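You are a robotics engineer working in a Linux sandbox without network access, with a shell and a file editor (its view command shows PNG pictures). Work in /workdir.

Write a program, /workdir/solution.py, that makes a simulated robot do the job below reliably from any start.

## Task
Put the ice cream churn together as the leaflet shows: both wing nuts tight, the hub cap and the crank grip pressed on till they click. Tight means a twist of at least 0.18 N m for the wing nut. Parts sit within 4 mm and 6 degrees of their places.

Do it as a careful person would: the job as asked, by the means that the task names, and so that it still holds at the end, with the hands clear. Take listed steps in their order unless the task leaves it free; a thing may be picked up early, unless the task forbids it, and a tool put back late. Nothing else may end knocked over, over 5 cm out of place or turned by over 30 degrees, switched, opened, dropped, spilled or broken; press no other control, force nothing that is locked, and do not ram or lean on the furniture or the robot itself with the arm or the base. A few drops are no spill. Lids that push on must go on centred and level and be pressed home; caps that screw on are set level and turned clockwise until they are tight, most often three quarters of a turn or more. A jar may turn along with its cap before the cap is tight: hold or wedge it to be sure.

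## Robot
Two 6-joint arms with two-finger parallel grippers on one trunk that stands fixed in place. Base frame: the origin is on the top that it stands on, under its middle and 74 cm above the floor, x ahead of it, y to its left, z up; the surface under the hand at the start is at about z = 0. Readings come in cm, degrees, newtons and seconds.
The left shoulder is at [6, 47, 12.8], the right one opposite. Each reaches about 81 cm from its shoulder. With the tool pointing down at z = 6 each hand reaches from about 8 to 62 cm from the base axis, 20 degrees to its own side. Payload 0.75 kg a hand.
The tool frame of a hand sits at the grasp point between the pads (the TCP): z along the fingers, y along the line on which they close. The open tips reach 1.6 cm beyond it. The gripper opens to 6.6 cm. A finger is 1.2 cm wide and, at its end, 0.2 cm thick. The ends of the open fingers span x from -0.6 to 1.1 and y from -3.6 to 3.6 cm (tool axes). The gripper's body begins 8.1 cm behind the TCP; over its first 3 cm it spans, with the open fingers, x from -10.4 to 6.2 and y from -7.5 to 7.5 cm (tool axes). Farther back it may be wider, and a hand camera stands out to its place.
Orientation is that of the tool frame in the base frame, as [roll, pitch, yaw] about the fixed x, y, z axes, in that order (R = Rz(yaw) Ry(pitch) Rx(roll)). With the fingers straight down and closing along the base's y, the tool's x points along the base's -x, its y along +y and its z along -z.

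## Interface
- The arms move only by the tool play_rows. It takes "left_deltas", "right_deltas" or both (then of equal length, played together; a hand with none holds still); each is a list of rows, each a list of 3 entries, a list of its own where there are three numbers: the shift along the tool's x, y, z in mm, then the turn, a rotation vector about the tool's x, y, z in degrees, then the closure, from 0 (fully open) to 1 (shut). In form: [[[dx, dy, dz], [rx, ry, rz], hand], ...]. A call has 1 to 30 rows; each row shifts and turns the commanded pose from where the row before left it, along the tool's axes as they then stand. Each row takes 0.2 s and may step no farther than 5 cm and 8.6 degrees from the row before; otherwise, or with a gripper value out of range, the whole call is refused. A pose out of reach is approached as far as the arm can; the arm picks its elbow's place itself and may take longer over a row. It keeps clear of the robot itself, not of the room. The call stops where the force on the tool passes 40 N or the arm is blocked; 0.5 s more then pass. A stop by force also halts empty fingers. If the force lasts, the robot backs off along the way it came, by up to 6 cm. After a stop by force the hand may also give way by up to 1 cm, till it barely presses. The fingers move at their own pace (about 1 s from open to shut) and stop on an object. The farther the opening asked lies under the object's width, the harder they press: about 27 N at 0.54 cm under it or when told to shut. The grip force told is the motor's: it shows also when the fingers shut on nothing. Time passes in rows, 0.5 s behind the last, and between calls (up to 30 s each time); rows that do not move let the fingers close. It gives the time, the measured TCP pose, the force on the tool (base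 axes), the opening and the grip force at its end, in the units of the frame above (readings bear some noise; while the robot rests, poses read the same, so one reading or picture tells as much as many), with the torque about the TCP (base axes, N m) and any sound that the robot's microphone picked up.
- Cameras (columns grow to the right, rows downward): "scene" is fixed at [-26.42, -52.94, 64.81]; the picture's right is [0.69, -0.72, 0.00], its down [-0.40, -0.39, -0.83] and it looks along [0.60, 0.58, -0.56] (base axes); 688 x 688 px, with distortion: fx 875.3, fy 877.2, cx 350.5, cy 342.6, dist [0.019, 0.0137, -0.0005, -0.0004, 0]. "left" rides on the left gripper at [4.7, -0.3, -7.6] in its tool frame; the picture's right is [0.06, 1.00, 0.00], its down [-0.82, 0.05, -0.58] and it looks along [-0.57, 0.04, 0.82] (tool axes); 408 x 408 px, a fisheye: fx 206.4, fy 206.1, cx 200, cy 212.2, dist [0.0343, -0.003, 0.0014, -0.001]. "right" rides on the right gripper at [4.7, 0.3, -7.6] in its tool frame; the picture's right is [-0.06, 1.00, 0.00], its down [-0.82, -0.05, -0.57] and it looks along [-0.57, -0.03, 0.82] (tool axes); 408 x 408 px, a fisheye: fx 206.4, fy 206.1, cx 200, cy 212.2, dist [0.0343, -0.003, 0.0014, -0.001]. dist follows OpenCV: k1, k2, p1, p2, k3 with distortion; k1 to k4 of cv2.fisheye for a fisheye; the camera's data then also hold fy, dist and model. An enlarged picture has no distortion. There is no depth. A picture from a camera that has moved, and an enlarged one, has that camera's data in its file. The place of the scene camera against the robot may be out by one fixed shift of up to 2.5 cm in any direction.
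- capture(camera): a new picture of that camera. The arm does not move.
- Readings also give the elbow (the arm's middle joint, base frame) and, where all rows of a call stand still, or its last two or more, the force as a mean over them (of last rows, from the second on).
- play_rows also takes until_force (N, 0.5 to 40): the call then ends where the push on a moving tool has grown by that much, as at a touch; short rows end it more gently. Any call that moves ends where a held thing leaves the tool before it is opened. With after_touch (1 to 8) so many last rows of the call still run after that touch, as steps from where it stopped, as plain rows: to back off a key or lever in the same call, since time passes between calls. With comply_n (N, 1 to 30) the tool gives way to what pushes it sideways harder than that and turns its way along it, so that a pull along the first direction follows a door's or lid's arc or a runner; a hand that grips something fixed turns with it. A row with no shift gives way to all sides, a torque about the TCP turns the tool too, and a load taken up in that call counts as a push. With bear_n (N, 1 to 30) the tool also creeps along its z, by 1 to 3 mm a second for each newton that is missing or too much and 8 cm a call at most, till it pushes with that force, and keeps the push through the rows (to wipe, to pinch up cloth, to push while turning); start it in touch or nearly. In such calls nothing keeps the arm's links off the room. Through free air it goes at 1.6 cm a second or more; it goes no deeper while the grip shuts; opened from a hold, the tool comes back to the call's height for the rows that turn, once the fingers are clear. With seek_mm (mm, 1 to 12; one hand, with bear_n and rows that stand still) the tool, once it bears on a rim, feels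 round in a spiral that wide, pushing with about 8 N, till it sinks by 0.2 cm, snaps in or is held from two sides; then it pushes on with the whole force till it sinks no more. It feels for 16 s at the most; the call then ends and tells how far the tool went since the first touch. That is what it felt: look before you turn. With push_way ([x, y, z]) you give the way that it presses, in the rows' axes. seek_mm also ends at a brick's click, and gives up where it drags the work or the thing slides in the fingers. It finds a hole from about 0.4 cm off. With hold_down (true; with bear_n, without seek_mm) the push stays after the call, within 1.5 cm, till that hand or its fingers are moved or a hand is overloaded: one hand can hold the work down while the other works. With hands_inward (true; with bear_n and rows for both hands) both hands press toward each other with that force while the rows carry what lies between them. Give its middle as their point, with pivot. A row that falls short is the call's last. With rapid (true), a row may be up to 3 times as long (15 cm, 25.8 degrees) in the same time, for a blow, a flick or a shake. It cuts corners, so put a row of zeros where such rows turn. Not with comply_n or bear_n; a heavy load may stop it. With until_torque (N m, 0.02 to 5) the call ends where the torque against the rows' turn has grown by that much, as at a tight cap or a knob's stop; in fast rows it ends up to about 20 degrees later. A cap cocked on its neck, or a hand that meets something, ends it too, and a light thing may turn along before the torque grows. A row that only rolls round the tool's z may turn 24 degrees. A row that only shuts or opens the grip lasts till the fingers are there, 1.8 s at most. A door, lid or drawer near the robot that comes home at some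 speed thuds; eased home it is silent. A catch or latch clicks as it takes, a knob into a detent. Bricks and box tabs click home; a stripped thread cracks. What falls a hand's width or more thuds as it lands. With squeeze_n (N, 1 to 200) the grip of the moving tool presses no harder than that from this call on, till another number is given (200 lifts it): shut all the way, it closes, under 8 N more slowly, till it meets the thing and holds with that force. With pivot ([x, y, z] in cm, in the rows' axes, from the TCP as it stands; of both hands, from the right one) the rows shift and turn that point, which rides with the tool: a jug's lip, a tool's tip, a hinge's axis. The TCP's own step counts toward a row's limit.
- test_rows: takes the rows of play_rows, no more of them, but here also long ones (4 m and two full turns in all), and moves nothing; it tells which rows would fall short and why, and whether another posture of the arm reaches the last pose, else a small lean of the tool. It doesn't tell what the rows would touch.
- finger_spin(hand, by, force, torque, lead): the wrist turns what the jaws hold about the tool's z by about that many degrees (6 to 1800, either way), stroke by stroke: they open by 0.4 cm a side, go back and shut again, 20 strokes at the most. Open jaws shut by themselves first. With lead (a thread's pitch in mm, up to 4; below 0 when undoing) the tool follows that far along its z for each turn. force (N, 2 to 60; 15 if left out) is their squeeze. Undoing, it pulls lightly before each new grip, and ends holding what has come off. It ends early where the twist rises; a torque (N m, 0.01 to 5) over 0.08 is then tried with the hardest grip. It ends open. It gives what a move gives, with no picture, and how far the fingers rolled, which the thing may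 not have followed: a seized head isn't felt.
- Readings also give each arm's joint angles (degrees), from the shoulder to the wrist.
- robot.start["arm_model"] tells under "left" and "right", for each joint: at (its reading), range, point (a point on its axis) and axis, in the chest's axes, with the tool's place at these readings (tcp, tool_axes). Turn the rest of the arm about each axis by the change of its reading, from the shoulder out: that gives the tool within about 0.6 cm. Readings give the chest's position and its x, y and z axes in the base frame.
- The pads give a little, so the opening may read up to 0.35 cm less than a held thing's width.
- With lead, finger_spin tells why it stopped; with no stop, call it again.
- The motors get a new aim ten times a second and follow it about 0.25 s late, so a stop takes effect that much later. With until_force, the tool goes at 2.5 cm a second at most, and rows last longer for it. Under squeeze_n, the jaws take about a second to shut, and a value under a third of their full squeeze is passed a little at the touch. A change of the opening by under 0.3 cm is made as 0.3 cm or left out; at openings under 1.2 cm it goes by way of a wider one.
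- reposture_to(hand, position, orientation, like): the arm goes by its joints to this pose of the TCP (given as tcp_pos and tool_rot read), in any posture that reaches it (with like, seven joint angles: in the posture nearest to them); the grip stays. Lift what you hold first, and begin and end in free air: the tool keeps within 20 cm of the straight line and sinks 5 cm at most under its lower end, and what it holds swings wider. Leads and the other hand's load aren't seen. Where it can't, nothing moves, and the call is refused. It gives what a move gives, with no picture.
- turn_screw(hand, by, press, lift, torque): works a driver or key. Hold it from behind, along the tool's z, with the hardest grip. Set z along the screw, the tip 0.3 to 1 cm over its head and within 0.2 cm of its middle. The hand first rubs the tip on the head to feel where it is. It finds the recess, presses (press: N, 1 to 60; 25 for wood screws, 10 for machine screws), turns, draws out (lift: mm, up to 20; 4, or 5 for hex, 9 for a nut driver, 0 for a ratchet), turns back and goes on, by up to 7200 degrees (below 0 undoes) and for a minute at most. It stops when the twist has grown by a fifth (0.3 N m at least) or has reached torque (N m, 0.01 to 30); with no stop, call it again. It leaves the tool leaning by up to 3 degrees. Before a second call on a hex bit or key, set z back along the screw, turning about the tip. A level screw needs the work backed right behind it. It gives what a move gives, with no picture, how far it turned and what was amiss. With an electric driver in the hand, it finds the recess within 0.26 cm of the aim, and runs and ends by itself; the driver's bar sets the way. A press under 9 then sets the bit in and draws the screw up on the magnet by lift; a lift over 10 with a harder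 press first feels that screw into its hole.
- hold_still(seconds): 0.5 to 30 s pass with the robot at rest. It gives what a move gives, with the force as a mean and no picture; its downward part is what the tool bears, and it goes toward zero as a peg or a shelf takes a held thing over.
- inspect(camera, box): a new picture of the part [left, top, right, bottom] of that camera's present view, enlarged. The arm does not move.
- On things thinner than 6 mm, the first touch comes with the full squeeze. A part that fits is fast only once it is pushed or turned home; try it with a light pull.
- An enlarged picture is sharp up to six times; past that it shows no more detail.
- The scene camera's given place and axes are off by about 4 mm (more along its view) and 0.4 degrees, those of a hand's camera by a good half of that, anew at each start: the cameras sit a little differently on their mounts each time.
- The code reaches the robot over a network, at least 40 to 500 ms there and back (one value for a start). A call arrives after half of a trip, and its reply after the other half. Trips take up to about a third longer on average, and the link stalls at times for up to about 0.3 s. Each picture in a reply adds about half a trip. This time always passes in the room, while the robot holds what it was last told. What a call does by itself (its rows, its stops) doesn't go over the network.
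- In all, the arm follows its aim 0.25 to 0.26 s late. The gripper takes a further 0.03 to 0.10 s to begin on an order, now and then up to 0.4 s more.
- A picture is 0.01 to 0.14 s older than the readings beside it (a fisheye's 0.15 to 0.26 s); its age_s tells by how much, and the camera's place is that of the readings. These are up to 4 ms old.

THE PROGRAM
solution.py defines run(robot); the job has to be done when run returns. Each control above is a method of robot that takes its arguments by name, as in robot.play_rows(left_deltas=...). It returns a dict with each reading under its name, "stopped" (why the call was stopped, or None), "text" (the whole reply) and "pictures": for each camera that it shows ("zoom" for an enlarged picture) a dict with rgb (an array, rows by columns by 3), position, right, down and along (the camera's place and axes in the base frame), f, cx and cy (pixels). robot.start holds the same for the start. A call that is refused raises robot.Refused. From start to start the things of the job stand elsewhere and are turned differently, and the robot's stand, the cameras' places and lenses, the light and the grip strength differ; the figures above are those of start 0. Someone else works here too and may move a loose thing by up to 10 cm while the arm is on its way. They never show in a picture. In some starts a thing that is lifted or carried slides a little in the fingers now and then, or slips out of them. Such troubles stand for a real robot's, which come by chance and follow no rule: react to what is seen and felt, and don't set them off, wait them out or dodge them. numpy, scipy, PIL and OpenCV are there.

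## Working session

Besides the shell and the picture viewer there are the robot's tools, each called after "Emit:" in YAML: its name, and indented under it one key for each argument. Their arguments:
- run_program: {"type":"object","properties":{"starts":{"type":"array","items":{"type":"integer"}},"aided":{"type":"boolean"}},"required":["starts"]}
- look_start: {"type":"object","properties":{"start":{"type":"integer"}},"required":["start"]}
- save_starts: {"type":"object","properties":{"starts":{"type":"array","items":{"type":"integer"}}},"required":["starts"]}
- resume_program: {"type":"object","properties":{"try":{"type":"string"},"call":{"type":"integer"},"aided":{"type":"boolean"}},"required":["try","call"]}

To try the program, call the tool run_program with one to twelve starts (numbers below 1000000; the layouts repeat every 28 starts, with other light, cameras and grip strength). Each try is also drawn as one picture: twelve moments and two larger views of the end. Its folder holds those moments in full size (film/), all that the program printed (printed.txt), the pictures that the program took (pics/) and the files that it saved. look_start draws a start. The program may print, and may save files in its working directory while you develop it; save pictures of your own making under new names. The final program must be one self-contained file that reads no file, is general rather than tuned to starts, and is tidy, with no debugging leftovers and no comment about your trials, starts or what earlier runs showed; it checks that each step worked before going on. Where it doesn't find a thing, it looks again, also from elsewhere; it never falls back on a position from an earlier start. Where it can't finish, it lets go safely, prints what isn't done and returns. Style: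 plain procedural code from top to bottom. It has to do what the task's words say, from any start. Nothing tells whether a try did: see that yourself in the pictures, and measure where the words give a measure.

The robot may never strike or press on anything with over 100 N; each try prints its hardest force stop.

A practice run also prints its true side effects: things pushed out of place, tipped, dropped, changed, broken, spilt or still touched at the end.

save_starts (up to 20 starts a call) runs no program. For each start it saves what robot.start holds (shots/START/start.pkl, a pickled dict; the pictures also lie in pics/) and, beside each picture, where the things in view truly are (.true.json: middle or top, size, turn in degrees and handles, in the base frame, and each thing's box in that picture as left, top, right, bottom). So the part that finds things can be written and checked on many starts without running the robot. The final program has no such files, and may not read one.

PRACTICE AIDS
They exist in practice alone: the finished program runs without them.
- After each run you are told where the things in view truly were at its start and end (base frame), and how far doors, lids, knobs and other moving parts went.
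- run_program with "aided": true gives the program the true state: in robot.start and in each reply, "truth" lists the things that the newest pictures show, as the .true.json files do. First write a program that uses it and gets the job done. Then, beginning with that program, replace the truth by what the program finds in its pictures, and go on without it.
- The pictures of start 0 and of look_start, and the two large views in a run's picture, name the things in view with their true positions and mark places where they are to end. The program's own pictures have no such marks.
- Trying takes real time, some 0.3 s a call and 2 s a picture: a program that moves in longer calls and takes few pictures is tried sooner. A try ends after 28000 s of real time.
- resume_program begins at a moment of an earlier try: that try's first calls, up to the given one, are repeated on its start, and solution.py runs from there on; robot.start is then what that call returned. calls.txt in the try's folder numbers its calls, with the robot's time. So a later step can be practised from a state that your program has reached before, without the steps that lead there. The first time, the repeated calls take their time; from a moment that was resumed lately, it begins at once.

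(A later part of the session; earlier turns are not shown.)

View /workdir/pics/a.png

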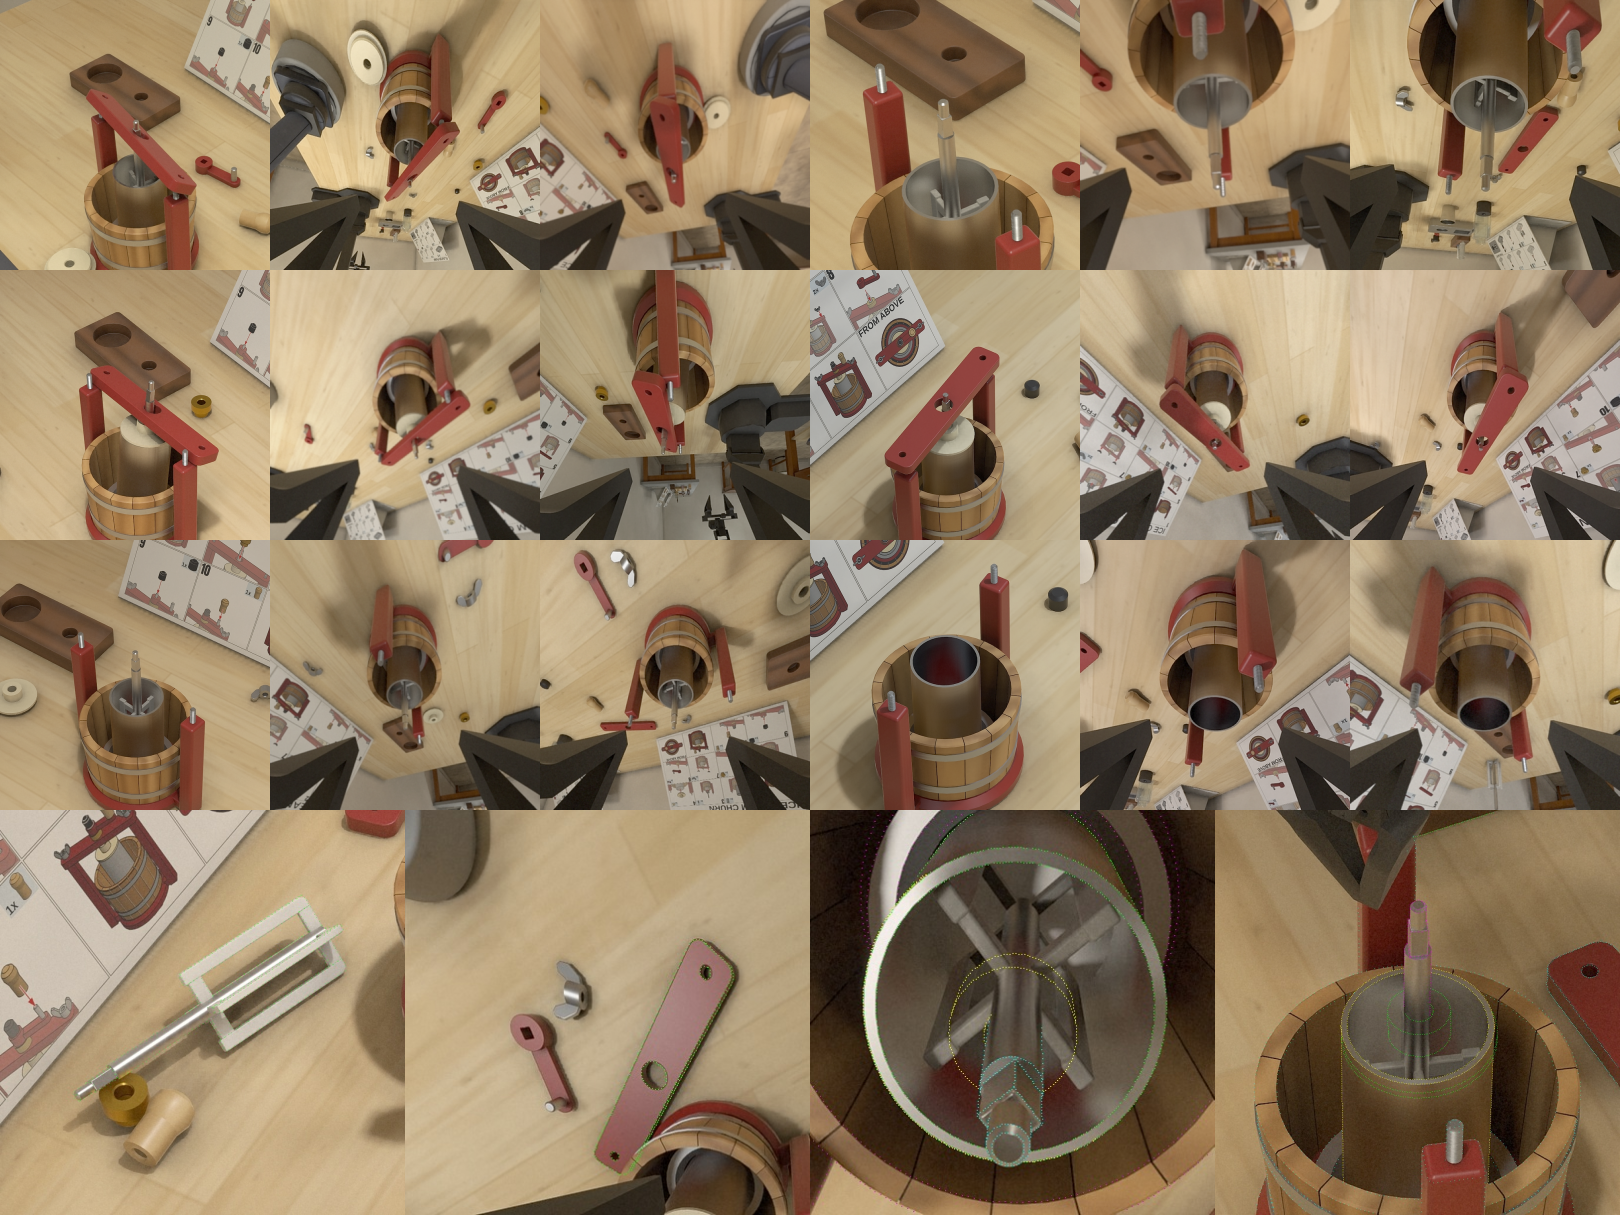

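```bash
cd /workdir; wc -l parts/*.py; cat parts/a_geometry.py parts/b_models.py
```

```text
   166 parts/a_geometry.py
   193 parts/b_models.py
   190 parts/c_edges.py
   216 parts/d_belief.py
   270 parts/e_planning.py
   233 parts/f_motion.py
   239 parts/g_search.py
   509 parts/h_skills.py
   176 parts/i_job.py
  2192 total
"""Put the ice cream churn together with two arms.

Every part has a model whose edges are fitted to the pictures. One Kalman filter keeps the places of the
parts together with the errors of the cameras and arms. Lengths are in cm, angles in degrees.
"""
import cv2
import numpy as np
from scipy.spatial.transform import Rotation

rad, deg = np.radians, np.degrees


# ---------------------------------------------------------------- poses: 4 x 4 matrices, or stacks of them

def shift(x, y=None, z=None):
    p = np.asarray(x, float) if y is None else np.stack(np.broadcast_arrays(x, y, z), -1)
    T = np.tile(np.eye(4), p.shape[:-1] + (1, 1))
    T[..., :3, 3] = p
    return T


def about(i, j, angle):
    a = rad(angle)
    T = np.tile(np.eye(4), np.shape(a) + (1, 1))
    T[..., i, i] = T[..., j, j] = np.cos(a)
    T[..., j, i], T[..., i, j] = np.sin(a), -np.sin(a)
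    return T


def rx(angle):
    return about(1, 2, angle)


def ry(angle):
    return about(2, 0, angle)


def rz(angle):
    return about(0, 1, angle)


def pose(R, p=(0, 0, 0)):
    T = shift(p)
    T[:3, :3] = R[:3, :3]
    return T


def inv(T):
    return np.linalg.inv(T)


def apply(T, P):
    return np.asarray(P) @ T[:3, :3].T + T[:3, 3]


def norm(v):
    return np.linalg.norm(v, axis=-1)


def unit(v):
    return np.asarray(v) / (norm(v)[..., None] + 1e-12)


def wrap(angle, period=360):
    return (angle + period / 2) % period - period / 2


def turn(vector):
    return pose(cv2.Rodrigues(rad(np.asarray(vector, float)))[0])


def turn_of(T):
    return Rotation.from_matrix(T[:3, :3]).as_rotvec(degrees=True)


def heading(v):
    return deg(np.arctan2(v[..., 1], v[..., 0]))


def lean(T):
    """The angle between a frame's z axis and the vertical."""
    return deg(np.arccos(np.clip(T[..., 2, 2], -1, 1)))


def skew(v):
    return np.array([[0, -v[2], v[1]], [v[2], 0, -v[0]], [-v[1], v[0], 0]])


def twist(x):
    """The pose that a screw motion (shift, turn in radians) leads to."""
    a, K = norm(x[3:]) + 1e-6, skew(x[3:])
    carry = np.eye(3) + (1 - np.cos(a)) / a ** 2 * K + (a - np.sin(a)) / a ** 3 * K @ K
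    return pose(turn(deg(x[3:])), carry @ x[:3])


def adjoint(T):
    """Carries a twist from the frame T into its parent frame."""
    R = T[:3, :3]
    return np.block([[R, skew(T[:3, 3]) @ R], [np.zeros((3, 3)), R]])


def spread(T, length, angle):
    """Six twists: shifts along the axes of T and turns about them, of the given sizes."""
    return adjoint(T) * np.r_[np.broadcast_to(length, 3), rad(np.broadcast_to(angle, 3))]


def between(A, B, parts):
    """Poses on the straight way from A to B, at these parts of it."""
    v = turn_of(inv(A) @ B)
    return np.array([pose(A @ turn(v * t), A[:3, 3] + (B[:3, 3] - A[:3, 3]) * t) for t in parts])


# ---------------------------------------------------------------- the arms

HANDS = ('left', 'right')
SHOULDER = {'left': np.array([6, 47, 12.8]), 'right': np.array([6, -47, 12.8])}
UPPER_ARM, FOREARM, WRIST_TO_TCP = 30.594, 30.0, 20.0
JOINT_LOW = np.array([-170, -75, 16, -160, 14, -170])
JOINT_HIGH = np.array([170, 77, 158, 160, 121, 170])
JOINT_AXES = (2, 1, 1, 2, 1, 2)
FULL_OPENING = 6.6


def links(hand, q):
    """The frames of the six joints; the last one lies at the TCP."""
    waist = shift(SHOULDER[hand]) @ rz(q[..., 0])
    shoulder = waist @ ry(q[..., 1])
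    elbow = shoulder @ shift(0, 0, UPPER_ARM) @ ry(q[..., 2])
    forearm = elbow @ shift(0, 0, FOREARM) @ rz(q[..., 3])
    wrist = forearm @ ry(q[..., 4])
    return waist, shoulder, elbow, forearm, wrist, wrist @ rz(q[..., 5]) @ shift(0, 0, WRIST_TO_TCP)


def forward(hand, q):
    return links(hand, q)[5]


def inverse(hand, T):
    """Joint angles for tool poses; beyond its reach the arm comes out stretched, which is out of range."""
    w = T[..., :3, 3] - T[..., :3, 2] * WRIST_TO_TCP - SHOULDER[hand]
    d, waist = norm(w), heading(w)
    elbow = deg(np.arccos(np.clip((d * d - UPPER_ARM ** 2 - FOREARM ** 2) / (2 * UPPER_ARM * FOREARM), -1, 1)))
    rise = np.arccos(np.clip((d * d + UPPER_ARM ** 2 - FOREARM ** 2) / (2 * UPPER_ARM * d), -1, 1))
    shoulder = deg(np.arctan2(norm(w[..., :2]), w[..., 2]) - rise)
    M = ry(-shoulder - elbow) @ rz(-waist) @ T
    roll = deg(np.arctan2(M[..., 2, 1], -M[..., 2, 0]))
    return np.stack([waist, shoulder, elbow, heading(M[..., :3, 2]), lean(M), roll], -1)


def joint_room(q):
    """How far the joints are from the nearest end of their range."""
    return np.minimum(q - JOINT_LOW, JOINT_HIGH - q).min(-1)


def joint_twists(hand, q):
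    """The tool's twist in the base frame for one degree of each joint."""
    return rad(np.stack([adjoint(F)[:, 3 + k] for F, k in zip(links(hand, q), JOINT_AXES)], 1))


def read_pose(reply, hand):
    return pose(Rotation.from_euler('xyz', reply[hand + '_tool_rot'], degrees=True).as_matrix(), reply[hand + '_tcp_pos'])


def pointing(bearing, tilt):
    """A tool that points down, tilted toward a bearing; a positive tilt lowers the camera's side."""
    return rz(bearing) @ ry(180 - np.asarray(tilt))


# ---------------------------------------------------------------- meshes, for the edges that a camera sees

def circle(r, x=0.0, n=32):
    t = np.arange(n) * 2 * np.pi / n
    return r * (1 + (np.pi / n) ** 2 / 3) * np.stack([np.cos(t), np.sin(t)], 1) + [x, 0]


def slab(hx, hy, r=0.0, x=0.0, y=0.0):
    """The outline of a rectangle of these half sizes, with corners of radius r."""
    n = 6 if r else 1
    t = np.concatenate([np.linspace(0, np.pi / 2, n) + i * np.pi / 2 for i in range(4)])
    corners = np.repeat([[1, 1], [-1, 1], [-1, -1], [1, -1]], n, 0) * [hx - r, hy - r]
    return corners + r * np.stack([np.cos(t), np.sin(t)], 1) + [x, y]


def level(outline, z):
    return np.column_stack([outline, np.full(len(outline), z)])


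def loft(rings, hides=True):
    """A skin over rings of points. Each edge names its two points and its two faces."""
    rings = np.array(rings, float)
    a = np.arange(rings.shape[0] * rings.shape[1]).reshape(rings.shape[:2])
    b = np.roll(a, -1, 1)
    faces = np.stack([a[:-1], b[:-1], b[1:], a[1:]], -1).reshape(-1, 4)
    edges = np.vstack([np.stack([a[1:-1], b[1:-1], a[:-2], a[1:-1]], -1).reshape(-1, 4),
                       np.stack([a[:-1], a[1:], a[:-1], np.roll(a[:-1], 1, 1)], -1).reshape(-1, 4)])
    return dict(points=rings.reshape(-1, 3), faces=faces, edges=edges, hides=np.full(len(faces), hides))


def capped(rings):
    ends = [ring.mean(0) + (ring - ring.mean(0)) * 1e-3 for ring in (rings[0], rings[-1])]
    return loft([ends[0], *rings, ends[1]])


def lathe(*profile, x=0.0, n=32):
    return loft([level(circle(max(r, 1e-3), x, n), z) for r, z in profile])


def prism(outline, z0, z1):
    return capped([level(outline, z0), level(outline, z1)])


def hole(outline, z0, z1):
    wider = outline + (outline - outline.mean(0)) * 0.05
    return loft([level(wider, z1), level(outline, z1), level(outline, z0), level(wider, z0)], hides=False)


def moved(piece, T):
    return dict(piece, points=apply(T, piece['points']))


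def mesh(*pieces):
    first_point = np.cumsum([0] + [len(p['points']) for p in pieces])
    first_face = np.cumsum([0] + [len(p['faces']) for p in pieces])
    V = np.vstack([p['points'] for p in pieces])
    F = np.vstack([p['faces'] + i for p, i in zip(pieces, first_point)])
    E = np.vstack([p['edges'] + [i, i, j, j] for p, i, j in zip(pieces, first_point, first_face)])
    N = unit(1e6 * np.cross(V[F[:, 2]] - V[F[:, 0]], V[F[:, 3]] - V[F[:, 1]]))
    middle = (V.min(0) + V.max(0)) / 2
    return dict(points=V, faces=F, edges=E, normals=N, offsets=(N * V[F].mean(1)).sum(1),
                hides=np.concatenate([p['hides'] for p in pieces]), sharp=(N[E[:, 2]] * N[E[:, 3]]).sum(1) < 0.91,
                middle=middle, radius=norm(V - middle).max())


# ---------------------------------------------------------------- the parts; each has its origin under its axis

STUD_X, STUD_TOP, CRANK_THROW, LEAFLET_SLOPE = 8.2, 17.56, 5.0, 60.0
WING = np.array([(0.74, 0.17), (1.19, 0.32), (1.78, 1.11), (1.77, 1.69), (1.49, 1.93), (1.12, 1.78), (0.68, 0.98)])
PADDLE = (prism(slab(0.355, 0.2, x=2.175), 0, 9.07), prism(slab(0.71, 0.2, x=1.11), 0, 0.78),
          prism(slab(0.71, 0.2, x=1.11), 8.1, 8.9))
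MESHES = {
    'tub': mesh(lathe((0, 0.1), (6.58, 0.1), (6.58, 1.05), (5.72, 1.05), (5.86, 2.78), (5.89, 2.78), (5.97, 3.78),
                      (5.94, 3.78), (6.24, 7.6), (6.27, 7.6), (6.35, 8.6), (6.32, 8.6), (6.4, 9.68), (5.52, 9.68),
                      (4.8, 1.05), (0, 1.05), n=48),
                lathe((4.32, 1.2), (4.32, 3.12), (3.5, 3.12), (3.1, 1.9), (3.1, 1.2)),
                *[prism(slab(0.88, 1.05, 0.2, x), 0.3, 15.38) for x in (STUD_X, -STUD_X)],
                *[lathe((0.3, 15.38), (0.3, 17.41), (0.18, STUD_TOP), (0, STUD_TOP), x=x, n=16) for x in (STUD_X, -STUD_X)]),
    'can': mesh(lathe((0, 0), (2.74, 0), (2.945, 0.2), (2.945, 11.52), (2.71, 11.52), (2.71, 0.3), (0, 0.3), n=48)),
    'dasher': mesh(lathe((0, 0), (0.5, 0), (0.5, 15.48), (0, 15.48), n=24), prism(slab(0.34, 0.34), 15.48, 16.85),
                   lathe((0.3, 16.85), (0.3, 17.85), (0.22, 17.95), (0, 17.95), n=16),
                   *[moved(piece, rz(a)) for piece in PADDLE for a in (0, 90, 180, 270)]),
    'lid': mesh(lathe((0.54, 0.1), (0.54, 0), (2.52, 0), (2.52, 0.6), (3.0, 0.6), (3.0, 0.91), (1.2, 0.91), (1.2, 2.19),
                      (0.54, 2.19), (0.54, 0.1), n=40)),
    'bridge': mesh(prism(slab(9.585, 1.683, 0.81), 0, 1.08), hole(circle(1.0), 0, 1.08),
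                   *[hole(circle(0.365, x, 24), 0, 1.08) for x in (STUD_X, -STUD_X)]),
    'bush': mesh(lathe((0.6, 0.1), (0.6, 0), (0.91, 0), (0.91, 1.0), (1.342, 1.0), (1.342, 2.01), (0.6, 2.01), (0.6, 0.1))),
    'nut': mesh(lathe((0.41, 0.1), (0.41, 0), (0.78, 0), (0.78, 1.0), (0.41, 1.0), (0.41, 0.1)),
                *[moved(prism(WING, -0.19, 0.19), rz(a) @ rx(90)) for a in (0, 180)]),
    'crank': mesh(lathe((0, 0), (1.187, 0), (1.187, 1.35), (0, 1.35)), hole(slab(0.376, 0.376), 0, 1.35),
                  prism(slab(2.86, 0.72, 0.719, 2.86), 0, 0.7),
                  lathe((0.4, 0.7), (0.4, 2.66), (0.32, 2.74), (0, 2.74), x=CRANK_THROW, n=24)),
    'cap': mesh(lathe((0, 0.9), (0.34, 0.9), (0.34, 0), (0.942, 0), (0.942, 1.39), (0.6, 1.69), (0, 1.69))),
    'grip': mesh(lathe((0, 1.5), (0.42, 1.5), (0.42, 0), (1.05, 0), (1.055, 2.12), (1.3, 3.0), (1.2, 3.7), (0.7, 4.1), (0, 4.1))),
    'block': mesh(prism(slab(8.5, 4.0, 0.3), 0, 2.4)),
    'leaflet': mesh(moved(prism(slab(21, 15.0, y=15.0), -0.3, 0), rx(LEAFLET_SLOPE))),
}

# The room that each takes up, as rounded boxes: x of the middle, half length, half width, corner radius, bottom, top.
BOXES = {
    'tub': [(0, 6.5, 6.5, 6.5, 0, 9.7), *[(x, 0.9, 1.05, 0.2, 0, 15.4) for x in (STUD_X, -STUD_X)],
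            *[(x, 0.3, 0.3, 0.3, 15.4, STUD_TOP) for x in (STUD_X, -STUD_X)]],
    'can': [(0, 2.95, 2.95, 2.95, 0, 11.55)],
    'dasher': [(0, 2.55, 2.55, 2.55, 0, 9.1), (0, 0.5, 0.5, 0.5, 9.1, 17.95)],
    'lid': [(0, 3, 3, 3, 0, 0.91), (0, 1.2, 1.2, 1.2, 0.91, 2.2)],
    'bridge': [(0, 9.6, 1.7, 0.8, 0, 1.08)],
    'bush': [(0, 1.35, 1.35, 1.35, 0, 2.0)],
    'nut': [(0, 0.78, 0.78, 0.78, 0, 1.0), (0, 1.78, 0.2, 0.1, 0.5, 1.93)],
    'crank': [(0, 1.19, 1.19, 1.19, 0, 1.35), (2.86, 2.86, 0.72, 0.7, 0, 0.7), (CRANK_THROW, 0.4, 0.4, 0.4, 0.7, 2.75)],
    'cap': [(0, 0.95, 0.95, 0.95, 0, 1.7)],
    'grip': [(0, 1.05, 1.05, 1.05, 0, 2.3), (0, 1.3, 1.3, 1.3, 2.3, 4.1)],
    'block': [(0, 8.5, 4.0, 0.3, 0, 2.4)],
}
ROUND = ('can', 'lid', 'bush', 'cap', 'grip')
# The turn about its axis after which each looks the same.
SYMMETRY = {'tub': 180, 'block': 180, 'leaflet': 360, 'dasher': 90, 'bridge': 180, 'nut': 180, 'crank': 360, **dict.fromkeys(ROUND, 15)}
# The tilts about its x axis at which each can rest, the upright one first.
RESTING_TILTS = {'tub': (0,), 'block': (0,), 'leaflet': (0,), 'can': (0, 90, 180), 'dasher': (0, 90), 'lid': (0, 180), 'bridge': (0,),
                 'bush': (0, 90, 180), 'nut': (0, 90, 122, 180), 'crank': (0,), 'cap': (0, 90, 180), 'grip': (0, 85)}


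def kind(name):
    return name.split()[-1]


def on_its_side(T):
    return abs(T[2, 2]) < 0.7


def on_table(name, T):
    """The pose, raised or lowered until the part touches the table."""
    return shift(0, 0, -apply(T, MESHES[kind(name)]['points'])[:, 2].min()) @ T


# On its side, the dasher lies on two of its paddles.
RESTS = {name: [on_table(name, rx(tilt) @ rz(tilt / 2 * (name == 'dasher')) @ shift(-MESHES[name]['middle'])) for tilt in tilts]
         for name, tilts in RESTING_TILTS.items()}


# ---------------------------------------------------------------- the hands

# Sections of a finger in the tool's frame: z, its span in x, and its span in y beyond half the opening.
FINGER = np.array([(-7.4, -2.6, 1.9, 0.55, 3.2), (-5.4, -2.5, 2.5, 0.45, 3.5), (-4.1, -2.1, 2.8, 0.4, 3.5),
                   (-3.2, -1.65, 1.86, 0.38, 2.18), (-1.4, -0.98, 1.5, 0.18, 1.35), (1.6, -0.14, 0.9, 0.0, 0.02)])
# Balls (x, y, z, radius) that cover the rail, the camera, its unused twin mount and the wrist; and the mast.
HAND_BALLS = np.array([(x, y, -9.4, 2.0) for x in (-1.2, 1.2) for y in np.linspace(-6, 6, 7)]
                      + [(5.1, 0, -8.6, 1.6), (3.4, 0, -10.2, 1.6), (-9.2, 1, -11.2, 3.3), (-9.2, -1, -11.2, 3.3),
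                         (-5, 0, -12, 2.5), (0, 0, -12.8, 3.6), (0, 0, -16.5, 3.9), (0, 0, -20, 4.6)])
MAST_BALLS = np.array([(-0.22 * z, 0, z, 5.3 if z < 8 else 2.8) for z in np.arange(1.0, 70, 3)])
CAMERA_MOUNT = {'left': shift(4.717, -0.285, -7.548) @ turn([-28.072, -26.426, 83.634]),
                'right': shift(4.694, 0.29, -7.531) @ turn([-26.864, -28.53, 90.214])}


def finger_rings(opening, side, sections=FINGER, fat=0.0):
    return [level(slab((x1 - x0) / 2 + fat, (y1 - y0) / 2 + fat, 0, (x0 + x1) / 2, side * (opening + y0 + y1) / 2), z)
            for z, x0, x1, y0, y1 in sections]


def finger_mesh(opening, fat=0.0):
    return mesh(*[capped(finger_rings(opening, side, fat=fat)) for side in (1, -1)])


def fingertip_mesh(opening):
    return mesh(*[loft(finger_rings(opening, side, FINGER[-3:])) for side in (1, -1)],
                *[capped(finger_rings(opening, side, FINGER[[-1, -1]] + [[-0.02, 0, 0, 0, 0], [0] * 5])) for side in (1, -1)])


def finger_points(opening):
    heights = (1.6, 1.1, 0.5, -0.3, -1.4, -2.4, -3.4, -4.5, -5.6, -6.6)
    sections = np.array([np.interp(heights, FINGER[:, 0], column) for column in FINGER.T]).T
    corners = np.array([ring for side in (1, -1) for ring in finger_rings(opening, side, sections)])
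    return level(np.concatenate([corners, (corners + np.roll(corners, 1, 1)) / 2]).reshape(-1, 3), 0)


def hand_balls(opening):
    return np.vstack([finger_points(opening), HAND_BALLS])


def arm_balls(hand, q):
    """Balls along the upper arm and the forearm, in the base frame."""
    _, shoulder, elbow, wrist = [F[..., None, :3, 3] for F in links(hand, q)[:4]]
    t = np.linspace(0, 1, 8)[:-1, None]
    middles = np.concatenate([shoulder + (elbow - shoulder) * t, elbow + (wrist - elbow) * t], -2)
    radii = np.array([5, 4.5, 4.5, 5, 5.5, 6.5, 7, 6.5, 5, 4.3, 4.3, 4, 3.7, 3.7])[:, None]
    return np.concatenate([middles, np.broadcast_to(radii, middles.shape[:-1] + (1,))], -1)


def carried(T, balls):
    """The balls, moved by a pose or by each of a stack of poses."""
    middles = balls[:, :3] @ np.swapaxes(T[..., :3, :3], -1, -2) + T[..., None, :3, 3]
    return np.concatenate([middles, np.broadcast_to(balls[:, 3:], middles.shape[:-1] + (1,))], -1)
```

```bash
cd /workdir; cat parts/c_edges.py parts/d_belief.py
```

```text
# ---------------------------------------------------------------- fitting a mesh to a picture

TONES = np.array([[1 / 3, 1 / 3, 1 / 3], [1.5, -1.5, 0], [0.6, 0.6, -1.2]], np.float32).T


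def given_pose(picture):
    U, _, V = np.linalg.svd(np.array([picture['right'], picture['down'], picture['along']]).T)
    return pose(U @ V, picture['position'])


def pixels(picture, X):
    """Where points, given in the camera's frame, show in its picture."""
    d = picture.get('dist')
    if picture.get('model') == 'fisheye':
        r = norm(X[..., :2]) + 1e-12
        t = np.arctan2(r, X[..., 2])
        s = t * np.polyval([d[3], d[2], d[1], d[0], 1], t * t) / r
        x, y = X[..., 0] * s, X[..., 1] * s
    else:
        depth = np.maximum(X[..., 2], 1e-3)
        x, y = X[..., 0] / depth, X[..., 1] / depth
        if d is not None:
            r2 = np.minimum(x * x + y * y, 2)
            k = np.polyval([d[4], d[1], d[0], 1], r2)
            x, y = (x * k + 2 * d[2] * x * y + d[3] * (r2 + 2 * x * x), y * k + d[2] * (r2 + 2 * y * y) + 2 * d[3] * x * y)
    return np.stack([picture['f'] * x + picture['cx'], picture.get('fy', picture['f']) * y + picture['cy']], -1)


def in_view(picture, X, border=3):
    u = pixels(picture, X)
    inside = ((u > border) & (u < len(picture['rgb']) - 1 - border)).all(-1)
    return inside & (X[..., 2] > 0.45 * norm(X))


def pixel_rates(picture, X):
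    """How the points' pixels move with a twist in the camera's frame (points x 2 x 6)."""
    rates = np.stack([(pixels(picture, X + e) - pixels(picture, X - e)) / 2e-3 for e in np.eye(3) * 1e-3], -1)
    return np.concatenate([rates, np.cross(X[:, None], rates)], -1)


def behind_mesh(X, shape, T):
    """Which points does the mesh hide? The points and its pose are in the camera's frame."""
    hidden = np.zeros(len(X), bool)
    if not behind_balls(X, np.r_[apply(T, shape['middle']), shape['radius']][None]).any():
        return hidden
    f = np.flatnonzero(shape['hides'] & (shape['normals'] @ inv(T)[:3, 3] > shape['offsets']))
    quads = apply(T, shape['points'])[shape['faces'][f]]
    u = (X[:, :2] / np.maximum(X[:, 2:], 1e-3)).astype(np.float32)
    w = (quads[..., :2] / np.maximum(quads[..., 2:], 1e-3)).astype(np.float32)
    low, high = w.min(1), w.max(1)
    near = (low <= u.max(0)).all(1) & (high >= u.min(0)).all(1) & (quads[..., 2].max(1) > 0)
    quads, low, high, f = quads[near], low[near], high[near], f[near]
    i, j = np.nonzero((u[:, :1] >= low[:, 0]) & (u[:, :1] <= high[:, 0]) & (u[:, 1:] >= low[:, 1]) & (u[:, 1:] <= high[:, 1]))
    inside = (np.einsum('nkc,nc->nk', np.cross(quads, np.roll(quads, -1, 1))[j], X[i]) <= 0).all(1)
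    depth = ((X[i] - quads[j, 0]) * (shape['normals'][f[j]] @ T[:3, :3].T)).sum(1)
    hidden[i[inside & (depth < -0.004)]] = True
    return hidden


def behind_balls(X, balls):
    along = np.clip(unit(X) @ balls[:, :3].T, 0, norm(X)[:, None])
    return (norm(unit(X)[:, None] * along[..., None] - balls[:, :3]) < balls[:, 3]).any(1)


def outline(picture, shape, T, meshes=(), balls=np.zeros((0, 4)), most=250):
    """Points on the edges that the camera sees of a mesh, and the edges' directions, in the mesh's frame."""
    E = shape['edges']
    front = shape['normals'] @ inv(T)[:3, 3] > shape['offsets']
    E = E[(front[E[:, 2]] != front[E[:, 3]]) | (shape['sharp'] & front[E[:, 2]])]
    A, B = shape['points'][E[:, 0]], shape['points'][E[:, 1]]
    XA, XB = apply(T, A), apply(T, B)
    length = np.minimum(norm(pixels(picture, XA) - pixels(picture, XB)), 1500) * (np.minimum(XA, XB)[:, 2] > 0.5) + 1e-6
    total = np.cumsum(length)
    t = np.arange(1.5, total[-1], max(3, total[-1] / (5 * most)))
    i = np.searchsorted(total, t)
    P, D = B[i] + (A - B)[i] * ((total[i] - t) / length[i])[:, None], unit(B - A)[i]
    X = apply(T, P + 0.004 * unit(shape['normals'][E[i, 2]] + shape['normals'][E[i, 3]]))
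    keep = np.flatnonzero(in_view(picture, X))
    keep = keep[~behind_balls(X[keep], balls)]
    for other, place in [(shape, T), *meshes]:
        keep = keep[~behind_mesh(X[keep], other, place)]
    if len(keep) > most:
        keep = keep[np.linspace(0, len(keep) - 1, most).astype(int)]
    return P[keep], D[keep]


def edge_pixels(picture, T, P, D):
    """The pixels of edge points and the edges' normals there."""
    u = pixels(picture, apply(T, P))
    return u, unit(pixels(picture, apply(T, P + 0.01 * D)) - u)[:, ::-1] * [1, -1]


def smooth(picture):
    if 'smooth' not in picture:
        picture['smooth'] = cv2.GaussianBlur(picture['rgb'].astype(np.float32), (0, 0), 0.75) + 14
    return picture['smooth']


def tone_steps(picture, u, n, reach):
    """The four sharpest steps of tone along each normal: their offsets and strengths."""
    s = np.arange(-reach - 3, reach + 3.1, 0.5)
    sideways = n[:, None, None, ::-1] * [-1, 1] * np.linspace(-3, 3, 5)[:, None, None]
    grid = (u[:, None, None] + n[:, None, None] * s[:, None] + sideways).astype(np.float32).reshape(len(u), -1, 2)
    rows = cv2.remap(smooth(picture), grid, None, cv2.INTER_LINEAR, borderMode=cv2.BORDER_REPLICATE)
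    rows = rows.reshape(len(u), 5, len(s), 3).mean(1)
    mean = cv2.GaussianBlur((rows[:, 3:] + rows[:, :-3]) / 2, (31, 1), 5, borderType=cv2.BORDER_REPLICATE)
    step = norm((rows[:, 3:] - rows[:, :-3]) / mean @ TONES)
    shading = np.minimum(cv2.blur(step, (21, 1), borderType=cv2.BORDER_REPLICATE), 0.04)[:, 1:-1]
    before, here, after = step[:, :-2], step[:, 1:-1], step[:, 2:]
    strength = np.maximum(here - shading - 0.006, 0) * ((here > before) & (here >= after))
    offset = s[1:-4] + 0.75 + 0.25 * (before - after) / np.minimum(before + after - 2 * here, -1e-9) * (strength > 0)
    best = np.argsort(-strength, 1)[:, :4]
    return np.take_along_axis(offset, best, 1), np.take_along_axis(strength / (strength + 0.04), best, 1)


def edge_maps(picture, shrink):
    """For twelve directions of the normal, how strong an edge lies at each pixel of the shrunk picture."""
    if ('edges', shrink) not in picture:
        tones = np.log(smooth(picture)) @ TONES
        tones[..., 1:] = cv2.GaussianBlur(np.ascontiguousarray(tones[..., 1:]), (0, 0), 0.6)
        tones = cv2.resize(tones, None, fx=1 / shrink, fy=1 / shrink, interpolation=cv2.INTER_AREA)
        gx, gy = cv2.Sobel(tones, -1, 1, 0, scale=0.25), cv2.Sobel(tones, -1, 0, 1, scale=0.25)
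        xx, yy, xy = (gx * gx).sum(2), (gy * gy).sum(2), (gx * gy).sum(2)
        step, angle = np.sqrt(xx + yy), np.arctan2(2 * xy, xx - yy)
        step = np.maximum(step - np.minimum(cv2.blur(step, (9, 9)), 0.05) - 0.008, 0)
        maps = [step / (step + 0.04) * np.maximum(np.cos(angle - k * np.pi / 6), 0) ** 3 for k in range(12)]
        picture['edges', shrink] = np.stack([cv2.GaussianBlur(cv2.dilate(m, np.ones((3, 3))), (0, 0), 0.8) for m in maps])
    return picture['edges', shrink]


def slide(picture, u, n, steps, shrink):
    """How well the edge points match for each shift of up to so many steps of the shrunk picture."""
    maps = edge_maps(picture, shrink)
    if picture.get(('padded', shrink), (-1,))[0] < steps:
        picture['padded', shrink] = steps, np.pad(maps, ((0, 0), (steps, steps), (steps, steps)), constant_values=0.15)
    pad, padded = picture['padded', shrink]
    corners = np.clip(np.round((u + 0.5) / shrink - 0.5).astype(int), 0, maps.shape[1] - 1) + pad - steps
    score = np.zeros((2 * steps + 1, 2 * steps + 1), np.float32)
    for (x, y), k in zip(corners, np.round(heading(n) / 15).astype(int) % 12):
        score += padded[k, y:y + 2 * steps + 1, x:x + 2 * steps + 1]
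    return score / len(u)


def rough_fit(picture, T, A, P, D):
    """Searches the poses twist(A y) T on a grid, for y of unit spread. Gives the best y and its grain in pixels."""
    u, n = edge_pixels(picture, T, P, D)
    rates = pixel_rates(picture, apply(T, P)) @ A
    gain = np.linalg.pinv(rates.mean(0), 1e-3)
    bending = np.einsum('nc,nck->nk', n, rates - rates @ gain @ rates.mean(0))
    _, sizes, modes = np.linalg.svd(bending / np.sqrt(len(P)), full_matrices=False)
    reach = 3 * np.linalg.norm(rates.mean(0), 2)
    if reach < 4 and sizes[0] < 1.5:
        return np.zeros(6), 1
    shrink = int(np.clip(min(max(reach / 20, sizes[0] / 2), np.ptp(u, axis=0).max() / 28), 1, 6))
    steps = int(min(reach / shrink + 2, 70))
    shifts = np.stack(np.meshgrid(*[np.arange(-steps, steps + 1) * shrink] * 2), -1) @ gain.T
    counts = np.minimum((1.1 * sizes[:3] / shrink + 0.4).astype(int), (4, 2, 1))
    axes = [np.arange(-k, k + 1) * 2.4 / (k + 0.5) for k in counts]
    best = -np.inf, None
    for y in np.stack(np.meshgrid(*axes), -1).reshape(-1, 3) @ modes[:3]:
        if norm(y) < 3:
            score = slide(picture, *edge_pixels(picture, twist(A @ y) @ T, P, D), steps, shrink)
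            score = score - 0.008 * ((shifts + y) ** 2).sum(-1)
            if score.max() > best[0]:
                best = score.max(), y + shifts.reshape(-1, 6)[score.argmax()]
    return best[1], shrink


def fine_fit(picture, shape, T, A, blockers, y, grain):
    """Draws the edges onto the picture's. Gives y, its information and the share of edges met."""
    widths = [w for w in (7, 5, 3.5, 2.5) if w < 1.5 * grain + 1.2] + [1.8, 1.3, 1.0, 0.8]
    for k, width in enumerate(widths):
        if k % 2 == 0 or width < 1:
            P, D = outline(picture, shape, twist(A @ y) @ T, *blockers)
            if len(P) < 12:
                return y, np.eye(6), None
            u, n = edge_pixels(picture, twist(A @ y) @ T, P, D)
            offsets, strengths = tone_steps(picture, u, n, int(2.5 * width) + 1)
        for _ in range(3):
            X = apply(twist(A @ y) @ T, P)
            gaps = offsets - ((pixels(picture, X) - u) * n).sum(1)[:, None]
            pulls = strengths ** 2 * np.exp(-0.5 * (gaps / width) ** 2)
            gap, met = (pulls * gaps).sum(1) / (pulls.sum(1) + 1e-12), pulls.sum(1) / (pulls.sum(1) + 0.15)
            J = np.einsum('nc,nck->nk', n, pixel_rates(picture, X)) @ A
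            weighted = J.T * met / (3 + width ** 2)
            information = np.eye(6) + weighted @ J
            y = y + np.linalg.solve(information, weighted @ gap - y)
    return y, information, float(met.mean())


# ---------------------------------------------------------------- what is believed about the room

# Each frame has a pose in its parent frame and six rows of the filter's square root for that pose's error.
PARTS = ('can', 'dasher', 'lid', 'bridge', 'bush', 'first nut', 'second nut', 'crank', 'cap', 'grip')
THINGS = ('tub', 'block', 'leaflet') + PARTS
FRAMES = ('scene',) + tuple(hand + end for hand in HANDS for end in (' stand', '', ' camera', ' fingers')) + THINGS
ROWS = {name: slice(6 * i, 6 * i + 6) for i, name in enumerate(FRAMES)}
JOINT_ROWS = {hand: slice(6 * len(FRAMES) + 12 * i, 6 * len(FRAMES) + 12 * i + 12) for i, hand in enumerate(HANDS)}
root = np.zeros((6 * len(FRAMES) + 24,) * 2)
frames, arms, last_places, mistakes, bumps = {}, {}, {}, [], []
# The share of its edges that a thing has to meet; the wooden grip, faint on a wooden table, is given a start.
MATCH, FAINT = 0.52, {'grip': 0.1}


def weight_share(hand, q):
    """How much of its greatest load each joint bears from the arm's own weight."""
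    F, twists = links(hand, q), joint_twists(hand, q)
    load = np.zeros(6)
    for point, mass, joints in ((F[2][:3, 3], 0.5, 2), (F[3][:3, 3], 0.6, 3), (apply(F[5], (0, 0, -11)), 0.4, 6)):
        load[:joints] -= mass * deg(twists[:3].T + np.cross(twists[3:].T, point))[:joints, 2]
    return load / (1, 70, 33, 3.6, 3.6, 1)


def joint_error_map(hand, q):
    """A joint's true angle differs from its reading by an offset and by its give under the arm's weight."""
    return np.hstack([np.eye(6), np.diag(weight_share(hand, q))])


def locate(name):
    """A frame's pose in the room, and its error as a twist for each of the filter's independent variables."""
    if name is None:
        return np.eye(4), np.zeros((6, len(root)))
    T, J = locate(frames[name]['parent'])
    if name in HANDS:
        errors = joint_error_map(name, arms[name]['joints'])
        q = arms[name]['joints'] + errors @ arms[name]['errors']
        J = J + adjoint(T) @ joint_twists(name, q) @ errors @ root[JOINT_ROWS[name]]
        T = T @ forward(name, q)
    T = T @ frames[name]['pose']
    return T, J + adjoint(T) @ root[ROWS[name]]


def place_of(name):
    return locate(name)[0]


def doubt(name, other):
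    """The greatest standard error of where one frame lies from another."""
    (T, J), (_, other_J) = locate(name), locate(other)
    return np.linalg.norm((adjoint(inv(T)) @ (J - other_J))[:3], 2)


def loosen(name, length, angle, about_pose=np.eye(4)):
    """Allows for a shift and a turn of these sizes that may have happened unseen."""
    extra = np.zeros((len(root), 6))
    extra[ROWS[name]] = spread(about_pose, length, angle)
    root[:] = np.linalg.qr(np.hstack([root, extra]).T, 'r').T


def assume(name, parent, T, length, angle, about_pose=np.eye(4)):
    frames[name] = dict(parent=parent, pose=T)
    root[ROWS[name]] = 0
    loosen(name, length, angle, about_pose)


def assume_resting(name, T, length, angle):
    """The thing rests on the table at about this pose; on its side it may have rolled."""
    middle = MESHES[kind(name)]['middle']
    assume(name, None, T, (length, length, 0.03), (0.3, 0.3, angle), inv(T) @ shift(apply(T, middle)))
    if on_its_side(T):
        loosen(name, 0, (1.5, 1.5, 12 if kind(name) == 'nut' else 0))


def attach(name, parent):
    """From now on the frame goes along with another one."""
    (T, J), (parent_T, parent_J) = locate(name), locate(parent)
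    frames[name] = dict(parent=parent, pose=inv(parent_T) @ T)
    root[ROWS[name]] = adjoint(inv(T)) @ (J - parent_J)


def forget(name):
    last_places[name] = place_of(name)
    mistakes.append((kind(name), last_places[name][:3, 3]))
    del frames[name]


def relabel(name, symmetry):
    """Describes a symmetrical part by another of its equal frames."""
    frames[name]['pose'] = frames[name]['pose'] @ symmetry
    root[ROWS[name]] = adjoint(inv(symmetry)) @ root[ROWS[name]]


def correct(step):
    for name, frame in frames.items():
        frame['pose'] = frame['pose'] @ twist(step[ROWS[name]])
    for hand in HANDS:
        arms[hand]['errors'] = arms[hand]['errors'] + step[JOINT_ROWS[hand]]


def take_joints(hand, q):
    """Notes new joint readings. The arm's small unmodelled error changes as it travels."""
    arm = arms[hand]
    arm['joints'] = q
    travel = norm(q - arm['joints_when_seen'])
    if travel > 0.3:
        kept = np.exp(-travel / 50)
        frames[hand]['pose'] = between(np.eye(4), frames[hand]['pose'], [kept])[0]
        root[ROWS[hand]] *= kept
        loosen(hand, 0.06 * np.sqrt(1 - kept ** 2), 0.14 * np.sqrt(1 - kept ** 2), shift(0, 0, -8))
        arm['joints_when_seen'] = q


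def begin_belief(start):
    for record in (frames, last_places, mistakes, bumps):
        record.clear()
    root[:] = 0
    for hand in HANDS:
        T = read_pose(start, hand)
        q = inverse(hand, T)
        arms[hand] = dict(joints=q, joints_when_seen=q, errors=np.zeros(12), opening=start[hand + '_gripper_width'],
                          given_mount=inv(T) @ given_pose(start['pictures'][hand]), lens=start['pictures'][hand])
        root[JOINT_ROWS[hand], JOINT_ROWS[hand]] = np.diag([2.5] * 6 + [0.8] * 6)
    assume('scene', None, given_pose(start['pictures']['scene']), 1.2, 0.4)
    frames['scene']['lens'] = start['pictures']['scene']
    for hand in HANDS:
        assume(hand + ' stand', None, np.eye(4), 0.6, 0.3, shift(SHOULDER[hand]))
        assume(hand, hand + ' stand', np.eye(4), 0.06, 0.14, shift(0, 0, -8))
        assume(hand + ' camera', hand, CAMERA_MOUNT[hand], (0.17, 0.17, 0.3), 0.3)
        assume(hand + ' fingers', hand, np.eye(4), 0.02, 0.1)


def shape_of(name):
    return fingertip_mesh(arms[name.split()[0]]['opening']) if kind(name) == 'fingers' else MESHES[kind(name)]


def blockers_in(camera, name):
    """The meshes and balls, in the camera's frame, that may hide the named thing."""
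    view = inv(place_of(camera))
    meshes = [(shape_of(other), view @ place_of(other)) for other in THINGS if other in frames and other != name]
    balls = [np.zeros((0, 4))]
    for hand in HANDS:
        T = view @ place_of(hand)
        if name != hand + ' fingers':
            meshes.append((finger_mesh(arms[hand]['opening'], 0.07), T))
        if camera != hand + ' camera':
            balls += [carried(T, HAND_BALLS), carried(view, arm_balls(hand, arms[hand]['joints']))]
    return meshes, np.vstack(balls + [carried(view, MAST_BALLS)])


def snapshot():
    return root.copy(), {name: dict(frame) for name, frame in frames.items()}, [arms[hand]['errors'] for hand in HANDS]


def go_back(saved):
    root[:] = saved[0]
    frames.clear()
    frames.update({name: dict(frame) for name, frame in saved[1].items()})
    for hand, errors in zip(HANDS, saved[2]):
        arms[hand]['errors'] = errors


def measure(picture, name, enough=MATCH, slack=None):
    """Fits a thing to a picture and, if it matches, learns from that. Gives the share of its edges that were met, or
    None where too little of it shows. With slack (the arguments of loosen) it allows for more than was expected."""
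    shape, camera, saved = shape_of(name), picture['camera'], snapshot()
    if slack:
        loosen(*slack)
    for last in (False, False, True):
        (T, J), (C, camera_J) = locate(name), locate(camera)
        T, B = inv(C) @ T, adjoint(inv(C)) @ (J - camera_J)
        blockers = blockers_in(camera, name)
        P, D = outline(picture, shape, T, *blockers, most=120)
        score = None
        if len(P) < 16 or (doubt(name, camera) > 1 and in_view(picture, apply(T, shape['points'])).mean() < 0.75):
            break
        middle, size = apply(T, P.mean(0)), np.ptp(P, axis=0).max()
        blur = 0.008 + 0.25 * norm(middle) / picture['f']
        tipping = 0.1 + deg(blur / size)
        unsure = np.column_stack([spread(T @ shift(P.mean(0)), blur, (tipping, tipping, 4 if kind(name) in ROUND else tipping)),
                                  np.r_[middle * blur / size, 0, 0, 0]])
        A = np.linalg.cholesky(B @ B.T + unsure @ unsure.T)
        y, information, score = fine_fit(picture, shape, T, A, blockers, *rough_fit(picture, T, A, P, D))
        if score is None or norm(y) > 5:
            score = score and min(score, 0.3)
            break
        score += FAINT.get(name, 0)
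        gain = np.linalg.solve(A, B).T
        step = root @ gain @ y
        done = last or max(norm(step[rows][:3]) + 15 * norm(step[rows][3:]) for rows in ROWS.values()) < 1.5
        if score < enough * (1 if done else 0.8):
            break
        correct(step)
        if done:
            root[:] = root @ np.linalg.cholesky(np.eye(len(root)) - gain @ (np.eye(6) - inv(information)) @ gain.T)
            return score
    go_back(saved)
    return score


def try_moves(picture, name, moves):
    """Shifts the belief of a part by that one of some moves, in its own frame, after which its outline matches best."""
    def match(move):
        P, D = outline(picture, shape_of(name), T @ move, *blockers, most=80)
        return slide(picture, *edge_pixels(picture, T @ move, P, D), 5, shrink).max() if len(P) > 12 else 0

    if picture is not None:
        T, blockers = inv(place_of(picture['camera'])) @ place_of(name), blockers_in(picture['camera'], name)
        shrink = int(np.clip(picture['f'] / norm(T[:3, 3]) * shape_of(name)['radius'] / 25, 1, 8))
        relabel(name, max(moves, key=match))


def find_turn(picture, name):
    if kind(name) not in ROUND:
        try_moves(picture, name, rz(np.arange(0, SYMMETRY[kind(name)], 7.5)))
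```

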